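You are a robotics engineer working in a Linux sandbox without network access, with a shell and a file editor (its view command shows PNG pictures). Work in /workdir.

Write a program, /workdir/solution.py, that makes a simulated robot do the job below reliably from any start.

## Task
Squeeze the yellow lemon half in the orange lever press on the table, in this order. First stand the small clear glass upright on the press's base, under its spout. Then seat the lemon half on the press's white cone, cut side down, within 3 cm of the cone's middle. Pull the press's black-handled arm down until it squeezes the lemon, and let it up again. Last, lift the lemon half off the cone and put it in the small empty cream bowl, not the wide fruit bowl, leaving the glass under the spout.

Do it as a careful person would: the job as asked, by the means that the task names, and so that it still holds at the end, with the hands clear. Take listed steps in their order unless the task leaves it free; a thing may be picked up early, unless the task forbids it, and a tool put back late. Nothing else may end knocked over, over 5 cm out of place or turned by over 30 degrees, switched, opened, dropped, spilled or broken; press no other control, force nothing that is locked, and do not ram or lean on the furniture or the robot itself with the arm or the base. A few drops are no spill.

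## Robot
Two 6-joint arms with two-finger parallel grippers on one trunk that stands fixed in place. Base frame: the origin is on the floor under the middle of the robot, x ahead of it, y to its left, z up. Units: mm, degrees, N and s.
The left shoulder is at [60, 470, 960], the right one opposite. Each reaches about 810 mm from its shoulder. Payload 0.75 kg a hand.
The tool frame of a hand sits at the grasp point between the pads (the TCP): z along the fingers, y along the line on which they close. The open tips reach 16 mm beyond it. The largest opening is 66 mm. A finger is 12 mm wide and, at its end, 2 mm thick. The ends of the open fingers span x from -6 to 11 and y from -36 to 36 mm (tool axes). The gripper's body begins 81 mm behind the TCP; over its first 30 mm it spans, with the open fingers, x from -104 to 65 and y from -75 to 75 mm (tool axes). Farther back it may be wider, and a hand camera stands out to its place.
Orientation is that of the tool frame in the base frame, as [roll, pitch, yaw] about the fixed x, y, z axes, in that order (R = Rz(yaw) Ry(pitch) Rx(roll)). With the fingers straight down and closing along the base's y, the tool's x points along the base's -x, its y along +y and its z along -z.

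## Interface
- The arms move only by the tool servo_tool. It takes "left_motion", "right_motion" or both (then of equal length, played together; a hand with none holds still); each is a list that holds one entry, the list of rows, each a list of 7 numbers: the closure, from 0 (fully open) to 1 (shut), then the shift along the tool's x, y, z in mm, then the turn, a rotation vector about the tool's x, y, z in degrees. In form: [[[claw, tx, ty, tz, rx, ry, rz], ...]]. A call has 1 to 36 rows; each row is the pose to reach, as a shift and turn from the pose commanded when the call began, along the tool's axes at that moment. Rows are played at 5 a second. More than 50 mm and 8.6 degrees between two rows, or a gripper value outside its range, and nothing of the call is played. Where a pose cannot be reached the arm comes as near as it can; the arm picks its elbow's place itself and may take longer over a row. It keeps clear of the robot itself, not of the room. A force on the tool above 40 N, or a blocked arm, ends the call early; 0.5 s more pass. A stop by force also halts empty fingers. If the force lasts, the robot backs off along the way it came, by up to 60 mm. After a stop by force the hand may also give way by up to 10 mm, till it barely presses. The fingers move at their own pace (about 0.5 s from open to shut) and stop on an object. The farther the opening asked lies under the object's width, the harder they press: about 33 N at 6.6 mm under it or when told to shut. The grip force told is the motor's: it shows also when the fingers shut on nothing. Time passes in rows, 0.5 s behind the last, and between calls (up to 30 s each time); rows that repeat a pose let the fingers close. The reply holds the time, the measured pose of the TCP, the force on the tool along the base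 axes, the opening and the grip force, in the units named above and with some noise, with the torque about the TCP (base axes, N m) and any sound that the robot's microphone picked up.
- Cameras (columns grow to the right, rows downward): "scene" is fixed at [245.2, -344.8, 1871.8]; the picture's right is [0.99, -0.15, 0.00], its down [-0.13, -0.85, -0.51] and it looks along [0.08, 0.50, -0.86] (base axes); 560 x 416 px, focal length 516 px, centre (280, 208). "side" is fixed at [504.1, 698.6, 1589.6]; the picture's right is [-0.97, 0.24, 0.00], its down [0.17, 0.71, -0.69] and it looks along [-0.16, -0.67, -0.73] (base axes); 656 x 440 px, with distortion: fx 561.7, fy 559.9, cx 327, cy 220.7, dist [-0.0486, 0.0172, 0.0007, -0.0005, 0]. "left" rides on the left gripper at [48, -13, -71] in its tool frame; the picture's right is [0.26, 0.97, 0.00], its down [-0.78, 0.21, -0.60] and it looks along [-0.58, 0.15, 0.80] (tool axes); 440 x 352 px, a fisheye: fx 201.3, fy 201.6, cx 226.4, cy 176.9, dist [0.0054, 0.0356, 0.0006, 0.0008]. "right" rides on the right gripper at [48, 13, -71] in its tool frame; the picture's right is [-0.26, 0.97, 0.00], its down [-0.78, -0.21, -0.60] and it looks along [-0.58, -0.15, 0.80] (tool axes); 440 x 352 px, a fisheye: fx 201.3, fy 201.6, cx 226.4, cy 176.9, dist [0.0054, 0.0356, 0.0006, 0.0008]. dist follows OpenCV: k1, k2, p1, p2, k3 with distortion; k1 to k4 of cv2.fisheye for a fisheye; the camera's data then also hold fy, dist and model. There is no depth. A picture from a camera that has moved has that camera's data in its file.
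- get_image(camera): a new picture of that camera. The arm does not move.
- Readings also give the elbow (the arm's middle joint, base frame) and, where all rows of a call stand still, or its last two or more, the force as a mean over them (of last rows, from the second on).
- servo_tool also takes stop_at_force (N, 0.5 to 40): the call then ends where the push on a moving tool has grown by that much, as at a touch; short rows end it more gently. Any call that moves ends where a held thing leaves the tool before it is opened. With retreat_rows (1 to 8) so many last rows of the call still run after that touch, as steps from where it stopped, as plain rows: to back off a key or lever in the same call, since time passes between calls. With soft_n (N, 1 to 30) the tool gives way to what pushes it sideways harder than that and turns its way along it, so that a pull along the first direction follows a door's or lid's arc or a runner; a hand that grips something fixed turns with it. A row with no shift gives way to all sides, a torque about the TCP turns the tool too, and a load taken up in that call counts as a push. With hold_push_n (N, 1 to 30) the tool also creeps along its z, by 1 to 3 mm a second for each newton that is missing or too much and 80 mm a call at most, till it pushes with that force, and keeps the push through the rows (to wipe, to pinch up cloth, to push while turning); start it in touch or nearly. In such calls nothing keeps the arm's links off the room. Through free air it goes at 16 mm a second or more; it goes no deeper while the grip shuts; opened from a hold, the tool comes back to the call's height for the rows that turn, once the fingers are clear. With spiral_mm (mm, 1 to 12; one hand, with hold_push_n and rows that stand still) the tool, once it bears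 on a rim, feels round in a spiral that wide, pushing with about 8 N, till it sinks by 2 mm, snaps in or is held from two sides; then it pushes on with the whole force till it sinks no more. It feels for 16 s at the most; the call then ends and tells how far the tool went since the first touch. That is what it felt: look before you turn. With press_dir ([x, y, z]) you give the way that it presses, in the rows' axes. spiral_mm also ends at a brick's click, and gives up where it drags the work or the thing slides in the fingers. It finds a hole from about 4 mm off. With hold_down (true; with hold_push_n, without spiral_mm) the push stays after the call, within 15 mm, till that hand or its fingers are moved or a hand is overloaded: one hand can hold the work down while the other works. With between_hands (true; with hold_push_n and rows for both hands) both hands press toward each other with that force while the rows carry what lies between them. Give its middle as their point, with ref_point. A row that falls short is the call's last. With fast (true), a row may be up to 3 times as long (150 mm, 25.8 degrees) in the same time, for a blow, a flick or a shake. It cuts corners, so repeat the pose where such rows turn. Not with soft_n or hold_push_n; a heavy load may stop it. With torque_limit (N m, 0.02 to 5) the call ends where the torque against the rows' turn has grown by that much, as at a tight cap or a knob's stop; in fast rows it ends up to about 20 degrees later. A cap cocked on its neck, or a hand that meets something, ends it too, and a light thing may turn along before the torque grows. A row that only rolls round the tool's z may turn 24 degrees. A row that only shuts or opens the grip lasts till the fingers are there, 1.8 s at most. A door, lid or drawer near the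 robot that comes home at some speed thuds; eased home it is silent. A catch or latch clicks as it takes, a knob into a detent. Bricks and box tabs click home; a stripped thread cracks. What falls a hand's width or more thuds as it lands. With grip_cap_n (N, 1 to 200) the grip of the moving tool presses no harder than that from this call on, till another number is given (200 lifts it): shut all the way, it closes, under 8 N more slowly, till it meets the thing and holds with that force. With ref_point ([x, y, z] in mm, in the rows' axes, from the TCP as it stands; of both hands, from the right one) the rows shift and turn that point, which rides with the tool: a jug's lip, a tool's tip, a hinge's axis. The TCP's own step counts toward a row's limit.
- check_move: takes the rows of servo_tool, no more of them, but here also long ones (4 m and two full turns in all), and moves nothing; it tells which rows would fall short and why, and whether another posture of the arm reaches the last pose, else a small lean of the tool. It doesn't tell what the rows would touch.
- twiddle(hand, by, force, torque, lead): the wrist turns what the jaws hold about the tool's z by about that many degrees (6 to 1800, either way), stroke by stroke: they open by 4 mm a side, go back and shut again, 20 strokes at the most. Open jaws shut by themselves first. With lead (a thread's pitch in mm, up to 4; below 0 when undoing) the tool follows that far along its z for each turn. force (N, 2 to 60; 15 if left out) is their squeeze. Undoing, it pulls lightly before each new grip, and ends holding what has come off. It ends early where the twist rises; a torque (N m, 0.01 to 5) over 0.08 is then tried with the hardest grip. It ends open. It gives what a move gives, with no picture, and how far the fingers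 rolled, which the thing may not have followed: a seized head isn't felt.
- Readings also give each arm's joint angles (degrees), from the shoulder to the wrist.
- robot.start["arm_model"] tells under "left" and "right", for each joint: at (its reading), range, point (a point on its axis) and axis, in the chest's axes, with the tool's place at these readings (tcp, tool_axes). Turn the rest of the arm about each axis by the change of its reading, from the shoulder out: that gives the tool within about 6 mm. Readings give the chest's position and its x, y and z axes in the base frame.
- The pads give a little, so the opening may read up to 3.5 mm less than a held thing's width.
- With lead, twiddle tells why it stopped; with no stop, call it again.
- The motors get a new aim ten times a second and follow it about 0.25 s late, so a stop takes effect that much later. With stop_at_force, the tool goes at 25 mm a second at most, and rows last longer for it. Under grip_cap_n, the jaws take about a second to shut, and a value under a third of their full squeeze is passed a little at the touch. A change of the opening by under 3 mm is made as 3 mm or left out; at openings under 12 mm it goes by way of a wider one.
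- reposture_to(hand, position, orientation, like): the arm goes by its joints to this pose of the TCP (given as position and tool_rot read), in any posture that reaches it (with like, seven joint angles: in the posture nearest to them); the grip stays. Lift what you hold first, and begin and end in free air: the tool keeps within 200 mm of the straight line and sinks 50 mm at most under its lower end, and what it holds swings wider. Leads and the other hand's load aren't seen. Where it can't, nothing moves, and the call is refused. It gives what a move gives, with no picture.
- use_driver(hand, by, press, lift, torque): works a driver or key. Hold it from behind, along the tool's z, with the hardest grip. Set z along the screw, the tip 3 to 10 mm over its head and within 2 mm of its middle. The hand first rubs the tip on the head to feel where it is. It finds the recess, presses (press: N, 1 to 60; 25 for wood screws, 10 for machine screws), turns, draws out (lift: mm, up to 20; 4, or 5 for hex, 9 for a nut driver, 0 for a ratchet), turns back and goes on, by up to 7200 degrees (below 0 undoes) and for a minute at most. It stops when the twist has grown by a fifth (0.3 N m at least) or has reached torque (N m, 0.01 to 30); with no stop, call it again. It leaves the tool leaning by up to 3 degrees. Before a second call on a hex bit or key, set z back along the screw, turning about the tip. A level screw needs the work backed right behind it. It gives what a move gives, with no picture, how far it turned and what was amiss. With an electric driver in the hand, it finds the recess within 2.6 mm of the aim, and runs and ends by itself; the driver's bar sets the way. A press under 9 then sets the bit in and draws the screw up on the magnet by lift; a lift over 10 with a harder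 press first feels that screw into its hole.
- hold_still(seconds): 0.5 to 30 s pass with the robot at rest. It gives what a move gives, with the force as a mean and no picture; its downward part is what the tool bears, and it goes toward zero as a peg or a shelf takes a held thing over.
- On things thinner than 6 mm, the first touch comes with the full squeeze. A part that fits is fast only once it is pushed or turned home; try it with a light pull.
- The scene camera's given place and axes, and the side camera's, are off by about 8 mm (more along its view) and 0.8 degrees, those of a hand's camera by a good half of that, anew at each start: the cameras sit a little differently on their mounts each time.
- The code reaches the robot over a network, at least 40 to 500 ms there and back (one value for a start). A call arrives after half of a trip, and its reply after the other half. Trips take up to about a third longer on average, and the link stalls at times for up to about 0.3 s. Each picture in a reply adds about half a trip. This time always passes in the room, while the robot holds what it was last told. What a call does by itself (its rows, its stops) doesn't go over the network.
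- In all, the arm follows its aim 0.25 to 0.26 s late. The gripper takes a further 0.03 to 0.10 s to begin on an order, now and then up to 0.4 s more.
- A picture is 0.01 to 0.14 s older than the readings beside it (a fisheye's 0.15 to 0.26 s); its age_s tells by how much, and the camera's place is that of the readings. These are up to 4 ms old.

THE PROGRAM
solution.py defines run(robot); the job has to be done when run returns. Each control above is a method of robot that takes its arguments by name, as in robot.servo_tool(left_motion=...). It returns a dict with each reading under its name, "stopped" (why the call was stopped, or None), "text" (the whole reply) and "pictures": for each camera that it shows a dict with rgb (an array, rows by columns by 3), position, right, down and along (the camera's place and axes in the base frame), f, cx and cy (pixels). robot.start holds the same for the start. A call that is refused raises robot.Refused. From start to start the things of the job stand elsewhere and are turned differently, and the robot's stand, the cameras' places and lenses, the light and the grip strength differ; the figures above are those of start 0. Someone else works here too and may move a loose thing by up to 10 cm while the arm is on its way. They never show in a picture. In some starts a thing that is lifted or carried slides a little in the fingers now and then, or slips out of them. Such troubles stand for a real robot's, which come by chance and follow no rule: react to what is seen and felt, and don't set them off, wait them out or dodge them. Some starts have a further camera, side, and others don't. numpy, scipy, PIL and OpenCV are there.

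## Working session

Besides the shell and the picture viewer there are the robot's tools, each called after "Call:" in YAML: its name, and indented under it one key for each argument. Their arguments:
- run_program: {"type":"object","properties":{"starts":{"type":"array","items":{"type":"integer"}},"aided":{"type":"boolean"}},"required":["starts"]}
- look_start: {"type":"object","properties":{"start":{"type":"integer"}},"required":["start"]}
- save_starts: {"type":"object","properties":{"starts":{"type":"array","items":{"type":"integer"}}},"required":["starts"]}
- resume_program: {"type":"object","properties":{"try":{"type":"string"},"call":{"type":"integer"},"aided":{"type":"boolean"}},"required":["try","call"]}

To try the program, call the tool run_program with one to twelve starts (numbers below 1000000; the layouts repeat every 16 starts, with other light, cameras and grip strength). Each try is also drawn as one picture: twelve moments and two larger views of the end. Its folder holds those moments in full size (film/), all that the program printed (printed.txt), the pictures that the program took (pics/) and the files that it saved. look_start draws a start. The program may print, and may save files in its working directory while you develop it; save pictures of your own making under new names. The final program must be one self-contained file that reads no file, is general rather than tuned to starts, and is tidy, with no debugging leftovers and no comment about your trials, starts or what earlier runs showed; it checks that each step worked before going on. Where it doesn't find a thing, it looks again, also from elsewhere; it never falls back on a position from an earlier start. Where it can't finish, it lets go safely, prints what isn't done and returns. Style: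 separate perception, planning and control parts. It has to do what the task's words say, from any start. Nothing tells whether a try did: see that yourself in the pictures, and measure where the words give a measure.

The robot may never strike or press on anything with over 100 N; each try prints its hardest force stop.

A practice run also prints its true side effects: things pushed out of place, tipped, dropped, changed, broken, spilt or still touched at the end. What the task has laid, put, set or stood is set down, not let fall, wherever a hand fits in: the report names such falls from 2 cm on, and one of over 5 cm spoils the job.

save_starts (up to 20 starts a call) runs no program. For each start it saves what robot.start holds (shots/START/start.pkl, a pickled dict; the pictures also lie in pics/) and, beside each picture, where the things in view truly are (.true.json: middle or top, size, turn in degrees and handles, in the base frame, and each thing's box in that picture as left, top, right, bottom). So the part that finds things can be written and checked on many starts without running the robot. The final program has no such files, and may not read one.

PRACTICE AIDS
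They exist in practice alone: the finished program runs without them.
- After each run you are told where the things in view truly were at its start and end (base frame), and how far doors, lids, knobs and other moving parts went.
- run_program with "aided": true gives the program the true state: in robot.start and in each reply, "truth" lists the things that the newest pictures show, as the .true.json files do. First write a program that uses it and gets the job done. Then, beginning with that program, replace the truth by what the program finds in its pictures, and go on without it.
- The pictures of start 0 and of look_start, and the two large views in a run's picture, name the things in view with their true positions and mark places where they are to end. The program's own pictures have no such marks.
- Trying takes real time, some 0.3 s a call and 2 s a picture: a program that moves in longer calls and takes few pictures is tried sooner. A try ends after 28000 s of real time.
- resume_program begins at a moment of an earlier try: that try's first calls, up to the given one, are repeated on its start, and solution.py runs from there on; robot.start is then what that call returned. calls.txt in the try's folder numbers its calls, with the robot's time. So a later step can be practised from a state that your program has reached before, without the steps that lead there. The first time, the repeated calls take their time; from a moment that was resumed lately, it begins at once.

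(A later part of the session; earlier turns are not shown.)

```bash
cd /workdir; cat src/h_job.py
```

```text
# ======================================================================================
# Control: finding things and handling them
# ======================================================================================

class Lost(Trouble):
    """A thing is not where it was believed to be."""

    def __init__(self, name):
        super().__init__(f"the {name} is not where it was")
        self.name = name


class Lookout:
    """Keeps the layout up to date, and looks again from elsewhere for what is missing."""

    def __init__(self, robot, arms):
        self.robot, self.arms = robot, arms
        self.layout = None
        self.misses = []        # (name, place) where a hand looked in vain

    def _fixed_surveys(self):
        for name in ("scene", "side"):
            if name in self.robot.start["pictures"]:
                yield Survey(Camera(self.robot.get_image(camera=name)["pictures"][name]))

    def _surveys_from_home(self):
        for arm, azimuth in zip(self.arms, (-45, 45)):
            arm.move(Pose(arm.home.position, tool_axes(azimuth, 10)))
            yield Survey(Camera(self.robot.get_image(camera=arm.side)["pictures"][arm.side]))

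    def find_press(self):
        for survey in itertools.chain(self._fixed_surveys(), self._surveys_from_home()):
            press = survey.press()
            if press is not None:
                places = {name: next(iter(survey.candidates(name)), None) for name in HandView.SHAPES}
                self.layout = Layout(press, **places)
                self._note_table(survey, np.zeros(3))
                return
        raise Trouble("the press was not found")

    def _note_table(self, survey, shift):
        layout, clutter = self.layout, survey.clutter() + shift[:2]
        for thing in filter(None, (layout.press, layout.glass, layout.lemon, layout.bowl)):
            clutter = clutter[np.linalg.norm(clutter - thing.position[:2], axis=1) > 65]
        layout.clutter, layout.free_spots = clutter, [spot.shifted(shift) for spot in survey.free_spots()]

    def park(self, arm):
        if arm.read.distance(arm.home) > 30:
            arm.travel(arm.eye.pose(arm.kinematics.joints(arm.home)), self.layout)

    def make_room(self, arm):
        for other in self.arms:
            if other is not arm:
                self.park(other)

    def _views(self, arm, place):
        """Wide views around a place by one hand's camera, each from somewhere else."""
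        self.make_room(arm)
        for swing in (0, -25, 25):
            pose = overlook_pose(arm.reach, place.position, swing)
            if arm.kinematics.margin(arm.reach.joints(pose)) > 0:
                arm.travel(pose, self.layout)
                yield arm.look(self.layout)

    def overlook(self, arm):
        """Shows the press to a hand, which ties its readings to the world."""
        for view in self._views(arm, self.layout.press):
            if view.sees_press:
                return view
        raise Lost("press")

    def _surveys(self, around):
        """Ever new views of the table, each with the shift from its own frame to the world."""
        layout, holders = self.layout, [arm for arm in self.arms if arm.lemon is not None]
        for arm in self.arms:
            if arm not in holders:
                self.park(arm)
        for survey in self._fixed_surveys():
            press = survey.press()
            agrees = press is not None and press.distance(layout.press) < 55
            yield survey, layout.press.position - press.position if agrees else np.zeros(3)
        for arm in holders or sorted(self.arms, key=lambda arm: abs(arm.home.position[1] - around.position[1])):
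            if arm.eye.fixed_at is None:
                self.overlook(arm)
            for view in self._views(arm, around):
                yield Survey(view.camera), np.zeros(3)

    def _find_press_again(self):
        for arm in self.arms:
            self.park(arm)
        for survey in self._fixed_surveys():
            press = survey.press()
            if press is not None:
                self.layout.press = press
                for arm in self.arms:
                    arm.eye.forget()
                return
        raise Trouble("the press was not found")

    def _find_on_press(self, name):
        """The glass on the plate, or the lemon on the cone or in the funnel; None if it is not there."""
        layout = self.layout
        for view in self._views(self.arms[0], layout.press if name == "lemon" else layout.stand):
            found = view.lemon_on_press() if name == "lemon" else view.locate(name, layout.stand, 18.0, strict=True)
            if view.sees_press and (found is not None or name == "lemon"):
                return found
        return None

    def find_again(self, name):
        """Searches for a thing anew; places where a hand has already looked for it in vain come last."""
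        layout, doubtful = self.layout, []
        last = getattr(layout, name)
        if name == "press":
            self._find_press_again()
            return
        if name == "lemon":
            layout.lemon = None
        if name == "lemon" or name == "glass" and last is not None and last.distance(layout.stand) < 120:
            found = self._find_on_press(name)
            if found is not None:
                setattr(layout, name, found)
                return
        for survey, shift in self._surveys(last or layout.stand):
            for place in (candidate.shifted(shift) for candidate in survey.candidates(name)):
                if name == "lemon" or last is None or place.distance(last) < 160:
                    misses = sum(missed == name and place.distance(spot) < 25 for missed, spot in self.misses)
                    doubtful.append((misses, len(doubtful), place))
                    if not misses:
                        setattr(layout, name, layout.supported(place))
                        self._note_table(survey, shift)
                        return
        if not doubtful:
            raise Trouble(f"the {name} was not found")
        setattr(layout, name, layout.supported(min(doubtful)[2]))

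    def see(self, arm, name):
        """Finds a thing with a hand's camera from near by, if need be with a second look from higher up."""
        layout, place, here = self.layout, getattr(self.layout, name), arm.pose

        def look():
            view = arm.look(layout)
            return view.lemon_on_press() if name == "lemon" and layout.on_press(place) else view.search(name, place)
        seen, higher = look(), backed(here, 25, 45)
        if seen is None and arm.can_move(higher, layout):
            arm.move(higher)
            seen = look()
            arm.move(here)
        if seen is None:
            self.misses.append((name, place))
            raise Lost(name)
        setattr(layout, name, seen)
        return seen

    def confirm(self, arm, name):
        """Looks once more from close up; tells whether the thing is still where it was seen."""
        layout, view = self.layout, arm.look(self.layout)
        place = getattr(layout, name)
        if name == "lemon" and layout.on_press(place):
            seen = view.lemon_pose([place], 2.5, 3.0)
        else:
            seen = view.locate(name, place, 4.0)
        if seen is None or seen.distance(place) > 10:
            return False
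        setattr(layout, name, seen)
        return True


class Handling:
    """Takes hold of the glass, the lemon and the lever, and lets go of them."""

    def __init__(self, lookout):
        self.lookout, self.layout = lookout, lookout.layout

    def _come_near(self, arm, name, planner, way_of):
        """Goes to the last stop before a thing, and follows it if it is moved; gives the plan from there on."""
        self.lookout.make_room(arm)
        if arm.eye.fixed_at is None:
            self.lookout.overlook(arm)
        for _ in range(4):
            plan, planned_for = planner(), getattr(self.layout, name)
            if plan.merit < 0:
                raise Trouble(f"the {arm.side} hand cannot get at the {name}")
            arm.travel(plan.way[0], self.layout)
            seen = self.lookout.see(arm, name)
            if seen.distance(planned_for) > 24 or abs(seen.lean - planned_for.lean) > 10:
                continue
            way = way_of(plan.grasp, seen, plan.azimuth)
            if name == "glass":
                arm.open_to(PINCH_OPENING)
            arm.move(way[1], step=14)
            if self._still_there(arm, name, way):
                return replace(plan, way=way_of(plan.grasp, getattr(self.layout, name), plan.azimuth))
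        raise Lost(name)

    def _still_there(self, arm, name, way):
        """At the second pose of a way, whether the thing has stayed; in doubt the hand steps back to look."""
        place = getattr(self.layout, name)
        if self.lookout.confirm(arm, name):
            return True
        arm.move(way[0], step=14)
        if self.lookout.see(arm, name).distance(place) > 5:
            return False
        arm.move(way[1], step=14)
        return True

    def carry_glass(self, arm, goal):
        layout = self.layout
        pick = self._come_near(arm, "glass", lambda: plan_glass_pick(arm.reach, layout, goal), glass_pick_way)
        carry = plan_glass_carry(arm.reach, layout, goal, pick.grasp, pick.way[-1])
        if carry.merit < 0:
            raise Trouble("the glass cannot be carried from where it stands")
        try:
            arm.move(pick.way[-1], step=9, touching=True)
            arm.grip(25)
            self._feel_glass(arm)
            for pose, step in zip(carry.way, (8, 12, 8, 8)):
                if arm.pose.distance(pose) > 3:
                    arm.move(pose, step=step)
                    self._feel_glass(arm)
                    arm.look(layout)
        finally:
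            self._stand_glass(arm, pick.grasp)
        arm.move(backed(arm.pose, 40, 25))
        self.lookout.see(arm, "glass")

    @staticmethod
    def _feel_glass(arm):
        if not 1.5 < arm.opening < 14:
            raise Lost("glass")

    def _stand_glass(self, arm, grasp):
        """Stands the glass on what is under it, and draws the hand out."""
        glass = arm.pose.then(grasp.tool.inverse())
        if arm.gripping:
            self.layout.glass = self.layout.supported(glass)
            if arm.opening > 1.5:
                arm.move(arm.pose.shifted((self.layout.glass.position[2] - glass.position[2] - 1) * UP),
                         step=3, touching=True)
                arm.relax()
            arm.open_to(17)
        arm.move(arm.pose.drawn_back(60), step=10)
        arm.open_to(FULL_OPENING)

    def take_lemon(self, arm, planner):
        layout = self.layout
        plan = self._come_near(arm, "lemon", planner, lemon_pick_way)
        if layout.on_press(layout.lemon):
            self._straddle_lemon(arm, plan)
        else:
            arm.move(plan.way[-1], step=7, touching=True)
        arm.grip(20)
        if 40 < arm.opening < DEEP_GRIP and not layout.on_press(layout.lemon):
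            arm.open_to(FULL_OPENING)
            arm.nod(-5)
            arm.grip(20)
        if not 46 < arm.opening < 63:
            arm.open_to(FULL_OPENING)
            arm.move(*plan.way[-2::-1], step=12)
            raise Lost("lemon")
        arm.lemon = arm.pose.inverse().then(layout.lemon)
        arm.move(arm.pose.shifted(30 * UP), step=7)
        self.check_lemon(arm)

    def _straddle_lemon(self, arm, plan):
        """Brings the fingers down on both sides of the lemon on the press, where a brush would topple it."""
        for _ in range(5):
            arm.ease_to(lemon_pick_way(plan.grasp, self.layout.lemon, plan.azimuth)[-2])
            if not self.lookout.confirm(arm, "lemon"):
                raise Lost("lemon")
            miss = plan.grasp.at(self.layout.lemon, plan.azimuth).position - arm.pose.position
            if abs(miss @ arm.pose.axes[:, 1]) < 0.9 and abs(miss @ forward_of(arm.pose)) < 2.5:
                break
        arm.nod(miss[2])

    def check_lemon(self, arm):
        """Makes sure that the hand still holds the lemon, and sees how it lies in the fingers."""
        if arm.opening < 40:
            raise Lost("lemon")
        view = arm.look(self.layout)
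        seen = view.lemon_pose([view.tool.then(arm.lemon)]) or view.lemon_pose([view.tool.then(arm.lemon)], 7.0, 15.0)
        if seen is not None:
            arm.lemon = view.tool.inverse().then(seen)
        return view, seen

    def seat_lemon(self, arm):
        """Sets the held lemon on the cone and lets go."""
        plan = plan_lemon_seat(arm.reach, self.layout, Grasp.holding(arm.lemon))
        if plan.merit < 0:
            raise Trouble("the lemon cannot be seated as it is held")
        arm.travel(plan.way[0], self.layout)
        if not self.check_lemon(arm)[0].sees_press:
            self.lookout.overlook(arm)
            arm.travel(plan.way[0], self.layout)
        arm.move(self._level_over(arm, self.layout.cone.position + 14 * UP), step=12)
        self._balance_lemon(arm)
        arm.relax()
        arm.open_to(FULL_OPENING)
        self.layout.lemon = self.layout.cone
        arm.nod(16)
        arm.move(backed(arm.pose, 70, 30), step=12)

    @staticmethod
    def _level_over(arm, place):
        """The tool's pose that holds the lemon level with its cut face at place."""
        lemon = arm.pose.then(arm.lemon)
        return Pose(place, turn_onto(lemon.axes[:, 2]).T @ lemon.axes).then(arm.lemon.inverse())

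    def _balance_lemon(self, arm):
        """The cone's top is a few millimetres wide, so the lemon has to touch it level and right over its middle."""
        touching = False
        for attempt in range(22):
            view, lemon = self.check_lemon(arm)
            cone = view.cone_top()
            if lemon is None or cone is None:
                arm.ease_to(self._level_over(arm, self.layout.cone.position + 8 * UP))
                touching = False
                continue
            miss = np.linalg.norm((lemon.outward(LEMON_MIDDLE) - cone)[:2])
            gap = (lemon.position - cone) @ lemon.axes[:, 2]
            slack = 1 + attempt / 20 + 0.5 * touching
            if miss > 0.6 * slack or lemon.lean > 1.2 * slack or gap > 7:
                arm.ease_to(self._level_over(arm, cone + 3 * UP))
                touching = False
            elif touching and gap < 1.2:
                return
            else:
                arm.nod(-max(gap, 0) - 0.8)
                touching = True
        raise Trouble("the lemon could not be centred on the cone")

    def lay_lemon(self, arm, spot=None):
        """Lays the held lemon on a spot of the table or, without one, in the bowl."""
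        layout = self.layout
        for _ in range(4):
            goal = spot or layout.bowl
            plan = plan_lemon_lay(arm.reach, layout, goal, Grasp.holding(arm.lemon))
            if plan.merit < 0:
                raise Trouble("the lemon cannot be laid down as it is held")
            arm.travel(plan.way[0], layout)
            held, _ = arm.lemon, self.check_lemon(arm)
            if spot is None and self.lookout.see(arm, "bowl").distance(goal) > 24 or held.distance(arm.lemon) > 4:
                continue
            way = lemon_lay_way(plan.grasp, spot or layout.bowl, plan.azimuth)
            arm.move(way[1], step=14)
            if spot is not None or self._still_there(arm, "bowl", way):
                break
        else:
            raise Lost("bowl")
        way = lemon_lay_way(plan.grasp, spot or layout.bowl, plan.azimuth)
        arm.move(way[2], step=7, touching=True)
        arm.relax()
        layout.lemon = spot or layout.bowl.shifted(BOWL_FLOOR * UP)
        arm.open_to(FULL_OPENING)
        arm.move(way[1], way[0], step=12)

    def pull_lever(self, arm):
        """Squeezes the seated lemon, and tells whether the lever came to bear on it."""
        layout = self.layout
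        self.lookout.make_room(arm)
        plan = plan_lever(arm.reach, layout)
        if plan.merit < 0:
            raise Trouble("the lever is out of reach")
        arm.travel(plan.way[0], layout)
        if not layout.seated(self.lookout.see(arm, "lemon")):
            return False
        try:
            arm.move(plan.way[1], step=12)
            arm.look(layout)
            arm.grip(15)
            if not 10 < arm.opening < 30:
                raise Trouble("the hand missed the handle")
            return self._stroke(arm, layout.lever(LEVER_REST).inverse().then(arm.pose))
        finally:
            arm.open_to(FULL_OPENING)
            arm.move(arm.pose.drawn_back(65), step=14)

    def _stroke(self, arm, grip):
        """Pulls until the lever stays behind its aim.  The pull is kept short: under it the lemon creeps off the cone."""
        def lean():
            x, _, z = self.layout.lever(0).inward(arm.pose.then(grip.inverse()).outward(HANDLE_AT * UP))
            return np.degrees(np.arctan2(-x, z))

        def swing(start, end, step):
            leans = np.linspace(start, end, int(abs(end - start) / step) + 2)[1:]
            arm.follow([arm.reach.joints(self.layout.lever(value).then(grip)) for value in leans], touching=True)
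        aim = LEVER_ON_LEMON - 7
        try:
            swing(LEVER_REST, aim, 4.0)
            free_lag = np.clip(aim - lean(), -1, 2)
            while aim - lean() < free_lag + 2.6 and aim < LEVER_ON_LEMON + 14:
                swing(aim, aim + 2, 1.5)
                aim += 2
            return abs(lean() - LEVER_ON_LEMON) < 8
        finally:
            reached = max(lean(), LEVER_REST + 7)
            swing(reached, reached - 7, 1.2)
            swing(reached - 7, LEVER_REST - 0.5, 4.0)


# ======================================================================================
# Control: the job
# ======================================================================================

class Job:
    """Each step tries once and tells whether it is done; persist repeats it."""

    TRIES = 7
    GOOD_ENOUGH = 0.4
    UNDER_SPOUT = 22.0      # how far the glass's middle may lie from under the spout

    def __init__(self, robot):
        self.robot = robot
        self.left, self.right = self.arms = Arm(robot, "left"), Arm(robot, "right")
        self.lookout = Lookout(robot, self.arms)
        self.layout = self.handling = None
        self.lemon_shifted = False

    def look_around(self):
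        if self.layout is None:
            self.lookout.find_press()
            self.layout, self.handling = self.lookout.layout, Handling(self.lookout)
        view = self.lookout.overlook(self.left)
        for name in HandView.SHAPES:
            place = getattr(self.layout, name)
            if place is None:
                raise Lost(name)
            setattr(self.layout, name, view.locate(name, place, 10.0) or place)
        return True

    def stand_glass(self):
        layout = self.layout
        self.handling.carry_glass(*self._route_for_glass())
        return layout.glass.distance(layout.stand) < self.UNDER_SPOUT - 4

    def _route_for_glass(self):
        """Which arm takes the glass, and whether straight to the spout or first to where the left one gets at it."""
        layout, routes = self.layout, []
        stopovers = (spot for spot in spots_by_liking(layout)[:12:2]
                     if plan_glass_pick(self.left.reach, replace(layout, glass=spot), layout.stand).merit > 0.5)
        for goal in itertools.chain([layout.stand], itertools.islice(stopovers, 2)):
            for arm in self.arms:
                routes.append((plan_glass_pick(arm.reach, layout, goal).merit, -len(routes), arm, goal))
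                if routes[-1][0] > self.GOOD_ENOUGH:
                    return arm, goal
        return max(routes)[2:]

    def keep_glass_under_spout(self):
        self.lookout.find_again("glass")
        if self.layout.glass.distance(self.layout.stand) > self.UNDER_SPOUT:
            self.persist(self.stand_glass)
        return True

    def seat_lemon(self):
        layout, arm = self.layout, self.left

        def planner():
            return plan_lemon_pick(arm.reach, layout, SEAT_TILTS,
                                   lambda grasp: plan_lemon_seat(arm.reach, layout, grasp).merit)
        choosy = not (self.lemon_shifted or layout.on_press(layout.lemon))
        if not any(each.lemon for each in self.arms) and planner().merit > (0.5 if choosy else 0.15):
            self.handling.take_lemon(arm, planner)
        if arm.lemon is None or not 35 < Grasp.holding(arm.lemon).tilt < 65:
            self._shift_lemon()
            return False
        self.handling.seat_lemon(arm)
        return layout.seated(self.lookout.see(arm, "lemon"))

    def _shift_lemon(self):
        """Lays the lemon on a free spot from where the left hand can take it well."""
        spot, self.lemon_shifted = spot_for_lemon(self.left.reach, self.layout), True
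        if spot is None:
            raise Trouble("there is no free spot for the lemon")
        arm = next((arm for arm in self.arms if arm.lemon is not None), None)
        if arm is None:
            arm = max(self.arms, key=lambda arm: min(self._planner_for_laying(arm, spot)().merit, 0.6))
            self.handling.take_lemon(arm, self._planner_for_laying(arm, spot))
        self.handling.lay_lemon(arm, spot)
        self.lookout.see(arm, "lemon")

    def _planner_for_laying(self, arm, spot=None):
        layout = self.layout
        return lambda: plan_lemon_pick(arm.reach, layout, ANY_TILTS, lambda grasp: plan_lemon_lay(
            arm.reach, layout, spot or layout.bowl, grasp).merit)

    def squeeze_lemon(self):
        if not self.layout.seated(self.layout.lemon):
            self.persist(self.seat_lemon)
        self.keep_glass_under_spout()
        squeezed = self.handling.pull_lever(self.left)
        self.layout.lemon = self.left.look(self.layout).lemon_on_press() or self.layout.lemon
        return squeezed

    def bowl_lemon(self):
        layout, arm = self.layout, self.left
        if arm.lemon is None:
            if self.right.lemon is not None or self._planner_for_laying(arm)().merit < 0.15:
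                self._shift_lemon()
            self.handling.take_lemon(arm, self._planner_for_laying(arm))
        self.handling.lay_lemon(arm)
        lemons = Survey(arm.look(layout).camera).lemons(BOWL_FLOOR)
        if not any(lemon.distance(layout.bowl) < 40 for lemon in lemons):
            self.lookout.find_again("lemon")
        return layout.lemon.distance(layout.bowl) < 40

    def persist(self, step):
        """Repeats a step until it is done, and searches for whatever gets lost meanwhile."""
        lost, reason = None, "it did not come off"
        for _ in range(self.TRIES):
            try:
                if lost is not None:
                    self.lookout.find_again(lost)
                    lost = None
                if step():
                    return
            except (Trouble, self.robot.Refused) as trouble:
                reason = str(trouble)
                print(f"{step.__name__}: {reason}")
                lost = self._recover() or getattr(trouble, "name", lost)
        raise Trouble(reason)

    def _recover(self):
        """Frees the hands after a trouble; tells if the lemon has slipped out of one."""
        lost = None
        for arm in self.arms:
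            if arm.lemon is not None:
                arm.grip(20)
                if arm.opening < 40:
                    arm.open_to(FULL_OPENING)
                    lost = "lemon"
        return lost

    def finish(self):
        """Lays down whatever is still held, and takes both hands clear."""
        for arm in self.arms:
            if arm.lemon is not None:
                self.handling.lay_lemon(arm, next(iter(spots_by_liking(self.layout)), None))
            self.lookout.park(arm)


def run(robot):
    job = Job(robot)
    steps = [("find the things", job.look_around),
             ("stand the glass under the spout", job.stand_glass),
             ("seat the lemon half on the cone", job.seat_lemon),
             ("squeeze the lemon half", job.squeeze_lemon),
             ("put the lemon half in the small bowl", job.bowl_lemon),
             ("leave the glass under the spout", job.keep_glass_under_spout)]
    try:
        while steps:
            job.persist(steps[0][1])
            steps.pop(0)
    except (Trouble, robot.Refused) as trouble:
        print(f"Not done: {'; '.join(name for name, _ in steps)} ({trouble}).")
    try:
        if job.layout is not None:
            job.finish()
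    except (Trouble, robot.Refused) as trouble:
        print(f"Not done: taking the hands clear ({trouble}).")
```

```bash
cd /workdir; cat src/b_perc.py src/c_survey.py
```

```text
# ======================================================================================
# Perception: cameras, outlines and fitting
# ======================================================================================

ORANGE, WHITE, YELLOW, GREY, DARK = range(5)


class Camera:
    """A picture together with the lens and the pose that it was taken with."""

    def __init__(self, picture):
        self.rgb = np.asarray(picture["rgb"]).astype(np.float32)
        left, _, right = np.linalg.svd(np.array([picture[k] for k in ("right", "down", "along")], float).T)
        self.pose = Pose(np.array(picture["position"], float), left @ right)
        self.focal = np.array([picture["f"], picture.get("fy", picture["f"])], float)
        self.centre = np.array([picture["cx"], picture["cy"]], float)
        self.fisheye = picture.get("model") == "fisheye"
        self.dist = np.r_[np.asarray(picture.get("dist", []), float), np.zeros(5)]
        red, green, blue = np.moveaxis(self.rgb, 2, 0)
        self.channels = np.stack([red - green, 0.5 * blue, 0.7 * (2 * green - red - blue),
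                                  300 * (1 - (red - blue) / (red + blue + 20)), -self.rgb.max(2)])
        self.lit = cv2.blur(self.rgb.max(2), (3, 3)) > 24

    def at(self, pose):
        moved = copy.copy(self)
        moved.pose = pose
        return moved

    def project(self, points):
        x, y, z = np.moveaxis(self.pose.inward(points), -1, 0)
        k = self.dist
        if self.fisheye:
            radius = np.hypot(x, y) + 1e-9
            angle = np.minimum(np.arctan2(radius, z), 1.6)
            scale = angle * np.polyval([k[3], k[2], k[1], k[0], 1.0], angle ** 2) / radius
            x, y = x * scale, y * scale
        else:
            x, y = np.clip(x / np.maximum(z, 1.0), -1.5, 1.5), np.clip(y / np.maximum(z, 1.0), -1.5, 1.5)
            square = x * x + y * y
            scale = np.polyval([k[4], k[1], k[0], 1.0], square)
            x, y = (x * scale + 2 * k[2] * x * y + k[3] * (square + 2 * x * x),
                    y * scale + 2 * k[3] * x * y + k[2] * (square + 2 * y * y))
        return np.stack([x, y], -1) * self.focal + self.centre

    def frames(self, pixels, margin=4):
        """Which pixels lie in the picture, and in the image circle of a fisheye."""
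        height, width = self.lit.shape
        inside = np.all((pixels > margin) & (pixels < [width - 1 - margin, height - 1 - margin]), -1)
        if self.fisheye:
            inside &= np.linalg.norm((pixels - self.centre) / self.focal, axis=-1) < 1.08
        return inside

    def look_up(self, image, pixels):
        rows = np.clip(np.rint(pixels[..., 1]).astype(int), 0, image.shape[0] - 1)
        columns = np.clip(np.rint(pixels[..., 0]).astype(int), 0, image.shape[1] - 1)
        return image[rows, columns]


@dataclass
class Outline:
    """Samples of a thing's visible edges; each sample's channel is higher inside than outside."""
    points: np.ndarray
    tangents: np.ndarray
    outwards: np.ndarray
    channels: np.ndarray
    shown: np.ndarray

    @staticmethod
    def join(parts):
        return Outline(*(np.concatenate([getattr(part, name) for part in parts])
                         for name in ("points", "tangents", "outwards", "channels", "shown")))

    def placed(self, pose):
        return Outline(pose.outward(self.points), self.tangents @ pose.axes.T,
                       self.outwards @ pose.axes.T, self.channels, self.shown.copy())


def straight_edge(start, end, count, outward, channel, shown=True):
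    along = unit(np.subtract(end, start, dtype=float))
    return Outline(np.linspace(start, end, count), np.tile(along, (count, 1)),
                   np.tile(np.asarray(outward, float), (count, 1)), np.full(count, channel), np.full(count, shown))


def round_edge(radius, height, count, channel):
    radial = heading_ring(count)
    return Outline(radius * radial + height * UP, np.cross(UP, radial), radial,
                   np.full(count, channel), np.full(count, True))


def heading_ring(count):
    angles = np.arange(count) * 2 * np.pi / count
    return np.c_[np.cos(angles), np.sin(angles), np.zeros(count)]


def cone_flanks(low, high, eye, count, channel):
    """The two silhouette lines of an upright cone between the circles (radius, height)."""
    radius = low[0] + (high[0] - low[0]) * (eye[2] - low[1]) / (high[1] - low[1])
    ratio = radius / (np.hypot(eye[0], eye[1]) + 1e-6)
    spread = np.degrees(np.arccos(np.clip(ratio, -1, 1)))
    sides = [heading(azimuth_of(eye) + sign * spread) for sign in (-1, 1)]
    return [straight_edge(low[0] * side + low[1] * UP, high[0] * side + high[1] * UP, count, side, channel,
                          abs(ratio) < 0.9) for side in sides]


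def facing(outline, eye):
    """Positive where an edge's outward side is turned to the eye."""
    return np.sum(outline.outwards * unit(eye - outline.points), 1)


def press_outline(eye):
    """The press in its own frame, seen from eye."""
    top, side = PLATE_EDGE, PLATE_SIDE
    plate = Outline.join([
        straight_edge([PLATE_FRONT, 8 - side, top], [PLATE_FRONT, side - 8, top], 16, [-1, 0, 0], ORANGE),
        straight_edge([PLATE_FRONT + 8, -side, top], [PLATE_BACK - 8, -side, top], 22, [0, -1, 0], ORANGE),
        straight_edge([PLATE_FRONT + 8, side, top], [PLATE_BACK - 8, side, top], 22, [0, 1, 0], ORANGE)])
    plate.shown = np.sum(plate.outwards * (eye - plate.points), 1) < 0.35 * (eye[2] - top)

    body = Outline.join(cone_flanks((BODY_LOW_RADIUS, 30.0), (BODY_HIGH_RADIUS, 120.0), eye, 10, ORANGE))
    behind = body.points + (body.points - eye) * ((body.points[:, 2] - top) / np.maximum(
        eye[2] - body.points[:, 2], 1.0))[:, None]
    body.shown &= (np.abs(behind[:, 1]) > side) | (behind[:, 0] > PLATE_BACK)

    distance = np.hypot(eye[0], eye[1])
    band = round_edge(BAND_RADIUS, BAND_TOP, 40, ORANGE)
    band.shown = ((band.outwards @ eye > 0.5 * distance) & (np.abs(band.points[:, 1]) > 14)
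                  & (eye[2] - BAND_TOP < 1.2 * (distance - 66)))
    band.outwards[:] = UP

    post = []
    for sign in (-1, 1):
        x = POST_BACK if sign * eye[1] > POST_SIDE else POST_FRONT
        outward = [1 if x == POST_BACK else -1 if -sign * eye[1] > POST_SIDE else 0, sign, 0]
        post.append(straight_edge([x, sign * POST_SIDE, 180], [x, sign * POST_SIDE, POST_TOP - 7], 8, outward, ORANGE))

    rest = Outline.join([plate, body, band] + post)
    rest.shown &= ~behind_press(rest.points, eye)
    return Outline.join([rest, disc_outline(eye, 48)])


def disc_outline(eye, count=96):
    """The white disc under the cone, in the press's frame: its far top edge and its near bottom edge."""
    disc = round_edge(DISC_RADIUS, DISC_TOP, count, WHITE)
    disc.points[facing(disc, eye) > 0, 2] = DISC_BOTTOM
    distance = np.hypot(eye[0], eye[1]) + 1e-6
    slope = (eye[2] - DISC_TOP) / distance
    disc.shown = (slope > 0.2) & ((disc.outwards @ eye > -0.3 * distance) | (slope > 0.7))
    return disc


def behind_press(points, eye):
    """Which points (in the press's frame) its round body hides from eye."""
    ray = points[:, None] + np.linspace(0.01, 0.9, 40)[None, :, None] * (eye - points)[:, None]
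    radius = np.interp(ray[..., 2], [14, 15, 125, 151, FUNNEL_TOP, FUNNEL_TOP + 1, CONE_TOP],
                       [0, 54, 54, 61, 71, 22, 0])
    return np.any(np.hypot(ray[..., 0], ray[..., 1]) < radius, 1)


def glass_outline(eye):
    """The flanks, the far rim and the pale inner floor, which shows better than the foot."""
    floor, rim = round_edge(GLASS_FLOOR_RADIUS, GLASS_FLOOR, 32, GREY), round_edge(GLASS_RIM, GLASS_HEIGHT, 28, GREY)
    rim.shown = facing(rim, eye) < 0.05
    flanks = cone_flanks((GLASS_FOOT - 1, 12.0), (GLASS_RIM - 1, GLASS_HEIGHT), eye, 14, GREY)
    return Outline.join(flanks + [floor, rim])


def lemon_outline(eye, squash=0.0, count=60):
    """Half an ellipsoid standing on its cut face; a grip narrows it by squash along its y."""
    size, eye = np.array([LEMON_RADIUS, LEMON_RADIUS - squash / 2, LEMON_HEIGHT - RIND_EDGE]), eye - RIND_EDGE * UP
    distance = np.linalg.norm(eye / size)
    toward = eye / size / distance
    across = unit(np.cross(toward, UP) + 1e-9)
    angles = np.arange(count)[:, None] * 2 * np.pi / count
    radial = across * np.cos(angles) + np.cross(across, toward) * np.sin(angles)
    normals = toward / distance + np.sqrt(max(1 - distance ** -2, 0.0)) * radial
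    dome = Outline(normals * size, np.cross(toward, radial), normals, np.full(count, YELLOW), normals[:, 2] > 0.05)
    cut = round_edge(1.0, 0.0, count, YELLOW)
    cut.points *= size
    cut.shown = facing(cut, eye) > 0.08
    cut.outwards = np.tile(-UP, (count, 1)) if eye[2] < 30 else cut.outwards - UP
    return Outline.join([dome, cut]).placed(Pose(RIND_EDGE * UP))


def bowl_outline(eye):
    rim = round_edge(BOWL_RADIUS, BOWL_HEIGHT, 48, WHITE)
    rim.shown = facing(rim, eye) < 0.35
    return rim


def finger_outline(opening):
    """The edges of both fingertips in the tool's frame."""
    edges = []
    for sign in (-1, 1):
        mirror, gap = np.array([1.0, sign, 1.0]), np.array([0.0, opening / 2, 0.0])
        for start, end, count, outward in (([5.0, 0, 16], [-2.0, 0, 16], 5, [0, 0, 1]),
                                           ([-4.0, 0, 13.6], [-6.2, 0, -8], 10, [-1, -1, 0]),
                                           ([7.5, 2.3, 12.9], [11.5, 19.5, -15], 12, [1, 1, 1])):
            edges.append(straight_edge((start + gap) * mirror, (end + gap) * mirror, count, outward * mirror, DARK))
    return Outline.join(edges)


def behind_fingers(points, eye, opening):
    """Which points (in the tool's frame) the fingers hide from eye."""
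    length = np.linalg.norm(points - eye, axis=1)[:, None]
    steps = np.minimum(np.arange(20.0, 125.0, 3.0), length)
    x, y, z = np.moveaxis(eye + steps[..., None] * unit(points - eye)[:, None], -1, 0)
    back, out = TIP_REACH + 1.5 - z, np.abs(y) - opening / 2
    return np.any((back > 0) & (out > -1.5) & (out < np.minimum(3 + 0.62 * back, 40))
                  & (x > -6 - 0.15 * back) & (x < 9 + 0.2 * back), 1)


def behind_lemon(points, eye):
    """Which points (in the lemon's frame) it hides from eye, with a little to spare."""
    rays = unit(points - eye)
    along = (rays @ -eye)[:, None] + np.linspace(-36, 36, 19)
    spots = eye + np.minimum(along, np.linalg.norm(points - eye, axis=1)[:, None])[..., None] * rays[:, None]
    size = np.array([LEMON_RADIUS, LEMON_RADIUS, LEMON_HEIGHT]) + 3
    return np.any((spots[..., 2] > -1) & (np.linalg.norm(spots / size, axis=-1) < 1), 1)


@dataclass
class Fit:
    values: np.ndarray          # the fitted unknowns
    covariance: np.ndarray
    shown: np.ndarray           # per sample: should be visible
    matched: np.ndarray         # per sample: lies on an edge of the picture
    score: float

    def agrees(self, least, share, part=slice(None)):
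        count = self.matched[part].sum()
        return count >= least and count >= share * self.shown[part].sum()


class EdgeFitter:
    """Finds the unknowns that lay a model's outline on the edges of a picture.

    scene(values) gives the camera and the outline; the unknowns are expected near zero, within spread.
    hidden(camera, outline) marks samples that other things cover.
    """

    def __init__(self, scene, spread, hidden=None):
        self.scene, self.prior, self.hidden = scene, np.asarray(spread, float), hidden

    def _linearise(self, values):
        camera, outline = self.scene(values)
        pixels = camera.project(outline.points)
        along = camera.project(outline.points + outline.tangents) - pixels
        normals = unit(np.c_[-along[:, 1], along[:, 0]] + 1e-9)
        normals *= np.sign(np.sum(normals * (camera.project(outline.points + outline.outwards) - pixels), 1))[:, None]
        shown = outline.shown & camera.frames(pixels)
        if self.hidden is not None:
            shown &= ~self.hidden(camera, outline)
        slopes = []
        for step in 0.05 * np.eye(len(values)):
            moved_camera, moved_outline = self.scene(values + step)
            slopes.append((moved_camera.project(moved_outline.points) - pixels) / 0.05)
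        return camera, outline.channels, pixels, normals, shown, np.stack(slopes, -1)

    def _guesses(self, count, tries):
        """The most promising, distinct starting values out of many drawn from the prior."""
        camera, channels, pixels, normals, shown, slopes = self._linearise(np.zeros(len(self.prior)))
        if shown.sum() < 6:
            return []
        channels, pixels, normals, slopes = channels[shown], pixels[shown], normals[shown], slopes[shown]
        down, right = np.gradient(gaussian_filter(camera.channels, (0, 2.2, 2.2)), axis=(1, 2))
        draws = np.random.default_rng(0).normal(size=(tries, len(self.prior))) * np.linspace(0, 1.5, tries)[:, None] ** 0.5
        moves = np.einsum("nij,kj->kni", slopes, draws * self.prior)
        rows = np.clip(np.rint(pixels[:, 1] + moves[..., 1]).astype(int), 0, down.shape[1] - 1)
        columns = np.clip(np.rint(pixels[:, 0] + moves[..., 0]).astype(int), 0, down.shape[2] - 1)
        drop = -(right[channels, rows, columns] * normals[:, 0] + down[channels, rows, columns] * normals[:, 1])
        drop[(channels == GREY) & ~camera.lit[rows, columns]] = 0
        merit = np.clip(drop, -2, 6).sum(1) - np.sum(draws ** 2, 1)
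        guesses = []
        while len(guesses) < count and np.isfinite(merit.max()):
            best = merit.argmax()
            guesses.append(draws[best] * self.prior)
            merit[np.abs(np.sum((moves - moves[best]) * normals, 2)).mean(1) < 2.5] = -np.inf
        return guesses

    @staticmethod
    def _edges(camera, channels, pixels, normals, reach, exact):
        """How far along its normal each sample finds an edge, and whether it finds one.

        A sample's own channel tells its edge from others; all colours together place it more exactly.
        """
        offsets = np.arange(-reach - 2, reach + 2.1, 0.5)
        line = pixels[:, None] + offsets[None, :, None] * normals[:, None]
        sideways = np.c_[-normals[:, 1], normals[:, 0]][:, None]

        def fall(images, layers):
            layers = np.broadcast_to(layers, line.shape[:2])
            profile = np.mean([map_coordinates(images, [layers, spot[..., 1], spot[..., 0]], order=1, mode="nearest")
                               for spot in (line - 1.3 * sideways, line, line + 1.3 * sideways)], 0)
            return -2 * gaussian_filter1d(profile, 1.6, axis=1, order=1)
        if exact:
            drop = np.linalg.norm([fall(np.moveaxis(camera.rgb, 2, 0), k) for k in range(3)], axis=0)
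        else:
            drop = fall(camera.channels, channels[:, None])
        peaks = (drop[:, 4:-4] >= drop[:, 3:-5]) & (drop[:, 4:-4] >= drop[:, 5:-3])
        nearness = np.exp(-0.5 * (offsets[4:-4] / reach) ** 2)
        best = np.argmax(peaks * np.sqrt(np.maximum(drop[:, 4:-4], 0)) * nearness, 1) + 4
        before, peak, after = (drop[np.arange(len(best)), best + k] for k in (-1, 0, 1))
        offset = offsets[best] + 0.5 * np.clip(0.5 * (before - after) / (before - 2 * peak + after - 1e-6), -1, 1)
        found = (peak > (8 if exact else 4)) & (peak >= before) & (peak >= after)
        inner = camera.look_up(camera.lit, pixels + (offset - 2)[:, None] * normals)
        return offset, found & (inner | (channels == DARK))

    def refine(self, values, exact=False):
        for reach in (2.5, 2.0, 1.5) if exact else (7.0, 4.5, 3.0, 2.0, 2.0):
            camera, channels, pixels, normals, shown, slopes = self._linearise(values)
            offset, found = self._edges(camera, channels, pixels, normals, reach, exact)
            design = np.einsum("ni,nij->nj", normals, slopes)
            noise = np.where(channels == GREY, 2.0, 1.0)
            step = np.zeros(len(values))
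            for _ in range(5):
                miss = (offset - design @ step) / noise
                weight = (shown & found) / (1 + (miss / (0.3 * reach)) ** 2) / noise ** 2
                information = design.T @ (weight[:, None] * design) + np.diag(self.prior ** -2)
                step = np.linalg.solve(information, design.T @ (weight * offset) - values / self.prior ** 2)
            values = values + step
        matched = shown & found & (np.abs(offset - design @ step) < 0.5 + 0.6 * noise)
        score = matched.sum() - 0.5 * (shown & ~matched).sum() - 0.5 * np.sum((values / self.prior) ** 2)
        return Fit(values, np.linalg.inv(information), shown, matched, score)

    def solve(self, guesses=3, tries=2500):
        starts = [np.zeros(len(self.prior))] + self._guesses(guesses, tries)
        return max((self.refine(values) for values in starts), key=lambda fit: fit.score)


def outline_at(shape, pose, camera):
    """The outline of a shape that stands at pose, as the camera sees it."""
    return shape(pose.inward(camera.pose.position)).placed(pose)


# ======================================================================================
# Perception: finding the things in a whole picture
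# ======================================================================================

class Survey:
    """Searches one picture for the things, on level grids laid over the robot's reach."""

    CELL = 3.0
    XS, YS = np.arange(150.0, 900.0, CELL), np.arange(-650.0, 850.0, CELL)

    def __init__(self, camera, hidden=None):
        self.camera, self.hidden = camera, hidden
        self.grid = np.stack(np.meshgrid(self.XS, self.YS, indexing="ij"), -1)
        colour, seen = self._level(0.0)
        red, green, blue = np.moveaxis(colour, 2, 0)
        saturation = (red - blue) / (red + blue + 20)
        warm = seen & (red > 45) & (saturation > 0.33) & (red - green > 0.35 * (red - blue)) & (green > blue)
        count, labels, stats, _ = cv2.connectedComponentsWithStats(self._opened(warm, 9).astype(np.uint8))
        self.table = self.bare = np.zeros(seen.shape, bool)
        self.wood = np.array([140.0, 85.0, 40.0])
        if count > 1:
            areas = stats[1:, cv2.CC_STAT_AREA]
            self.bare = np.isin(labels, 1 + np.flatnonzero(areas > 0.2 * areas.max()))
            hull = cv2.convexHull(np.argwhere(self.bare)[:, ::-1].astype(np.int32))
            self.table = cv2.fillConvexPoly(np.zeros(seen.shape, np.uint8), hull, 1).astype(bool)
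            self.wood = np.median(colour[self.bare], 0)

    def _level(self, height):
        """The picture as it falls on the level plane at height above the table."""
        points = np.concatenate([self.grid, np.full(self.grid.shape[:2] + (1,), TABLE_Z + height)], -1)
        pixels = self.camera.project(points).astype(np.float32)
        seen = self.camera.frames(pixels, 1) & (self.camera.pose.inward(points)[..., 2] > 0)
        colour = cv2.remap(self.camera.rgb, pixels[..., 0], pixels[..., 1], cv2.INTER_LINEAR)
        return cv2.GaussianBlur(colour, (0, 0), 0.7), seen

    def _kernel(self, outer, inner=0.0):
        reach = int(outer / self.CELL)
        radius = np.hypot(*np.mgrid[-reach:reach + 1, -reach:reach + 1]) * self.CELL
        return ((radius <= outer) & (radius >= inner)).astype(np.uint8)

    def _opened(self, mask, radius):
        return cv2.morphologyEx(mask.astype(np.uint8), cv2.MORPH_OPEN, self._kernel(radius)).astype(bool)

    def _share(self, mask, outer, inner=0.0):
        kernel = self._kernel(outer, inner).astype(np.float32)
        return cv2.filter2D(mask.astype(np.float32), -1, kernel / kernel.sum(), borderType=cv2.BORDER_CONSTANT)

    def _peaks(self, merit, least, count=3):
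        """Places on or right beside the table where merit peaks, the best first."""
        merit = np.where(self._share(self.table, 30) > 0.15, cv2.GaussianBlur(merit, (0, 0), 1.0), -1.0)
        places = []
        while len(places) < count and merit.max() > least:
            place = self.grid[np.unravel_index(merit.argmax(), merit.shape)]
            places.append(Pose(np.r_[place, TABLE_Z]))
            merit[np.linalg.norm(self.grid - place, axis=-1) < 45] = -1.0
        return places

    def _pale(self, height):
        colour, seen = self._level(height)
        red, green, blue = np.moveaxis(colour, 2, 0)
        return seen & (green > 0.8 * red) & (blue > 0.45 * red) & (green < 1.12 * red) & (green > 0.9 * self.wood[1])

    def _orange(self, height):
        colour, seen = self._level(height)
        return seen & (colour[..., 0] - colour[..., 1] > 1.45 * (self.wood[0] - self.wood[1]))

    def _fitted(self, shape, pose, spread):
        """The pose of an upright thing, slid and turned until its outline fits the picture."""
        def moved(values):
            return pose.nudged(np.r_[values[:2], 0, 0, 0, values[2]])
        fit = EdgeFitter(lambda values: (self.camera, outline_at(shape, moved(values), self.camera)),
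                         spread, self.hidden).solve(guesses=1, tries=400)
        return moved(fit.values), fit

    def press(self):
        """The white cone in its dark funnel, with the orange plate on one side."""
        pale = self._pale(DISC_TOP)
        bright = self._level(DISC_TOP)[0][..., 2]
        merit = self._share(pale, 36) * np.clip(1 - self._share(bright, 58, 46) / (self._share(bright, 36) + 1), 0, 1)
        plate = self._share(self._orange(PLATE_TOP), 45)
        best = None
        for place in self._peaks(merit, 0.15):
            spots = np.rint((place.position[:2] + STAND[0] * heading_ring(90)[:, :2] - self.grid[0, 0]) / self.CELL).astype(int)
            cover = plate[tuple(np.clip(spots, 0, np.array(plate.shape) - 1).T)]
            yaw = 4.0 * gaussian_filter1d(cover, 2, mode="wrap").argmax()
            for lean in (-12, 0, 12):
                pose, fit = self._fitted(press_outline, Pose(place.position, turn((yaw + lean) * UP)), [5, 5, 8])
                if fit.agrees(35, 0.4) and (best is None or fit.score > best[0]):
                    best = fit.score, pose

    def lemons(self, height=0.0):
        """Round, evenly yellow patches of the lemon's size; height is that of what it lies on."""
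        colour, seen = self._level(height + LEMON_HEIGHT / 3)
        red, green, blue = np.moveaxis(colour, 2, 0)
        yellow = seen & (green > 0.76 * red) & (green < 1.12 * red) & (blue < 0.5 * green) & (green > 45)
        merit = self._share(yellow, 27) - self._share(yellow, 54, 42)
        return [place.shifted(height * UP) for place in self._peaks(merit, 0.5)]

    def bowls(self):
        """Pale discs of the small bowl's size; the fruit bowl is pale beyond that size too."""
        pale = self._pale(BOWL_HEIGHT)
        merit = self._share(pale, 56, 34) - self._share(pale, 82, 68)
        fits = [self._fitted(bowl_outline, place, [6, 6, 0.01]) for place in self._peaks(merit, 0.45)]
        return [Pose(pose.position) for pose, fit in fits if fit.agrees(18, 0.55)]

    def glasses(self):
        """Places where the wood's colour is veiled in grey over a glass's height, the likeliest first."""
        wood = (self.wood[0] - self.wood[2]) / (self.wood[0] + self.wood[2] + 20)
        inside, around = [], []
        for height, radius in ((5, 22), (45, 26), (85, 30)):
            colour, seen = self._level(height)
            red, green, blue = np.moveaxis(colour, 2, 0)
            saturation = (red - blue) / (red + blue + 20) / wood
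            brightness = green / self.wood[1]
            veiled = (seen & (saturation > 0.2) & (red - green > 0.4 * (red - blue)) & (red - green < 0.8 * (red - blue))
                      & (brightness > 0.35) & (brightness < 1.45))
            veil = veiled * np.clip((0.9 - saturation) / 0.15, 0, 1)
            inside.append(self._share(veil, radius))
            around.append(self._share(veil, 70, 52))
        merit = np.mean(inside, 0) - np.mean(around, 0)
        return self._peaks(merit * (self._share(self.table, 40) > 0.8), 0.25)

    def clutter(self):
        """Level places of whatever is not bare wood, as far as it may stand up from the table."""
        colour, seen = self._level(20.0)
        red, green, blue = np.moveaxis(colour, 2, 0)
        other = seen & self.table & ((red - green < 0.38 * (red - blue)) | (blue > 0.8 * red)) & (colour.max(2) > 50)
        other = self._opened(cv2.morphologyEx(other.astype(np.uint8), cv2.MORPH_CLOSE, self._kernel(6)), 9)
        return self.grid[::3, ::3][other[::3, ::3]]

    def free_spots(self):
        """Places with a hand's width of bare wood around them."""
        free = self._share(self.bare, 48) > 0.98
        return [Pose(np.r_[place, TABLE_Z]) for place in self.grid[::8, ::8][free[::8, ::8]]]

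    def candidates(self, name):
        return {"glass": self.glasses, "lemon": self.lemons, "bowl": self.bowls}[name]()
```

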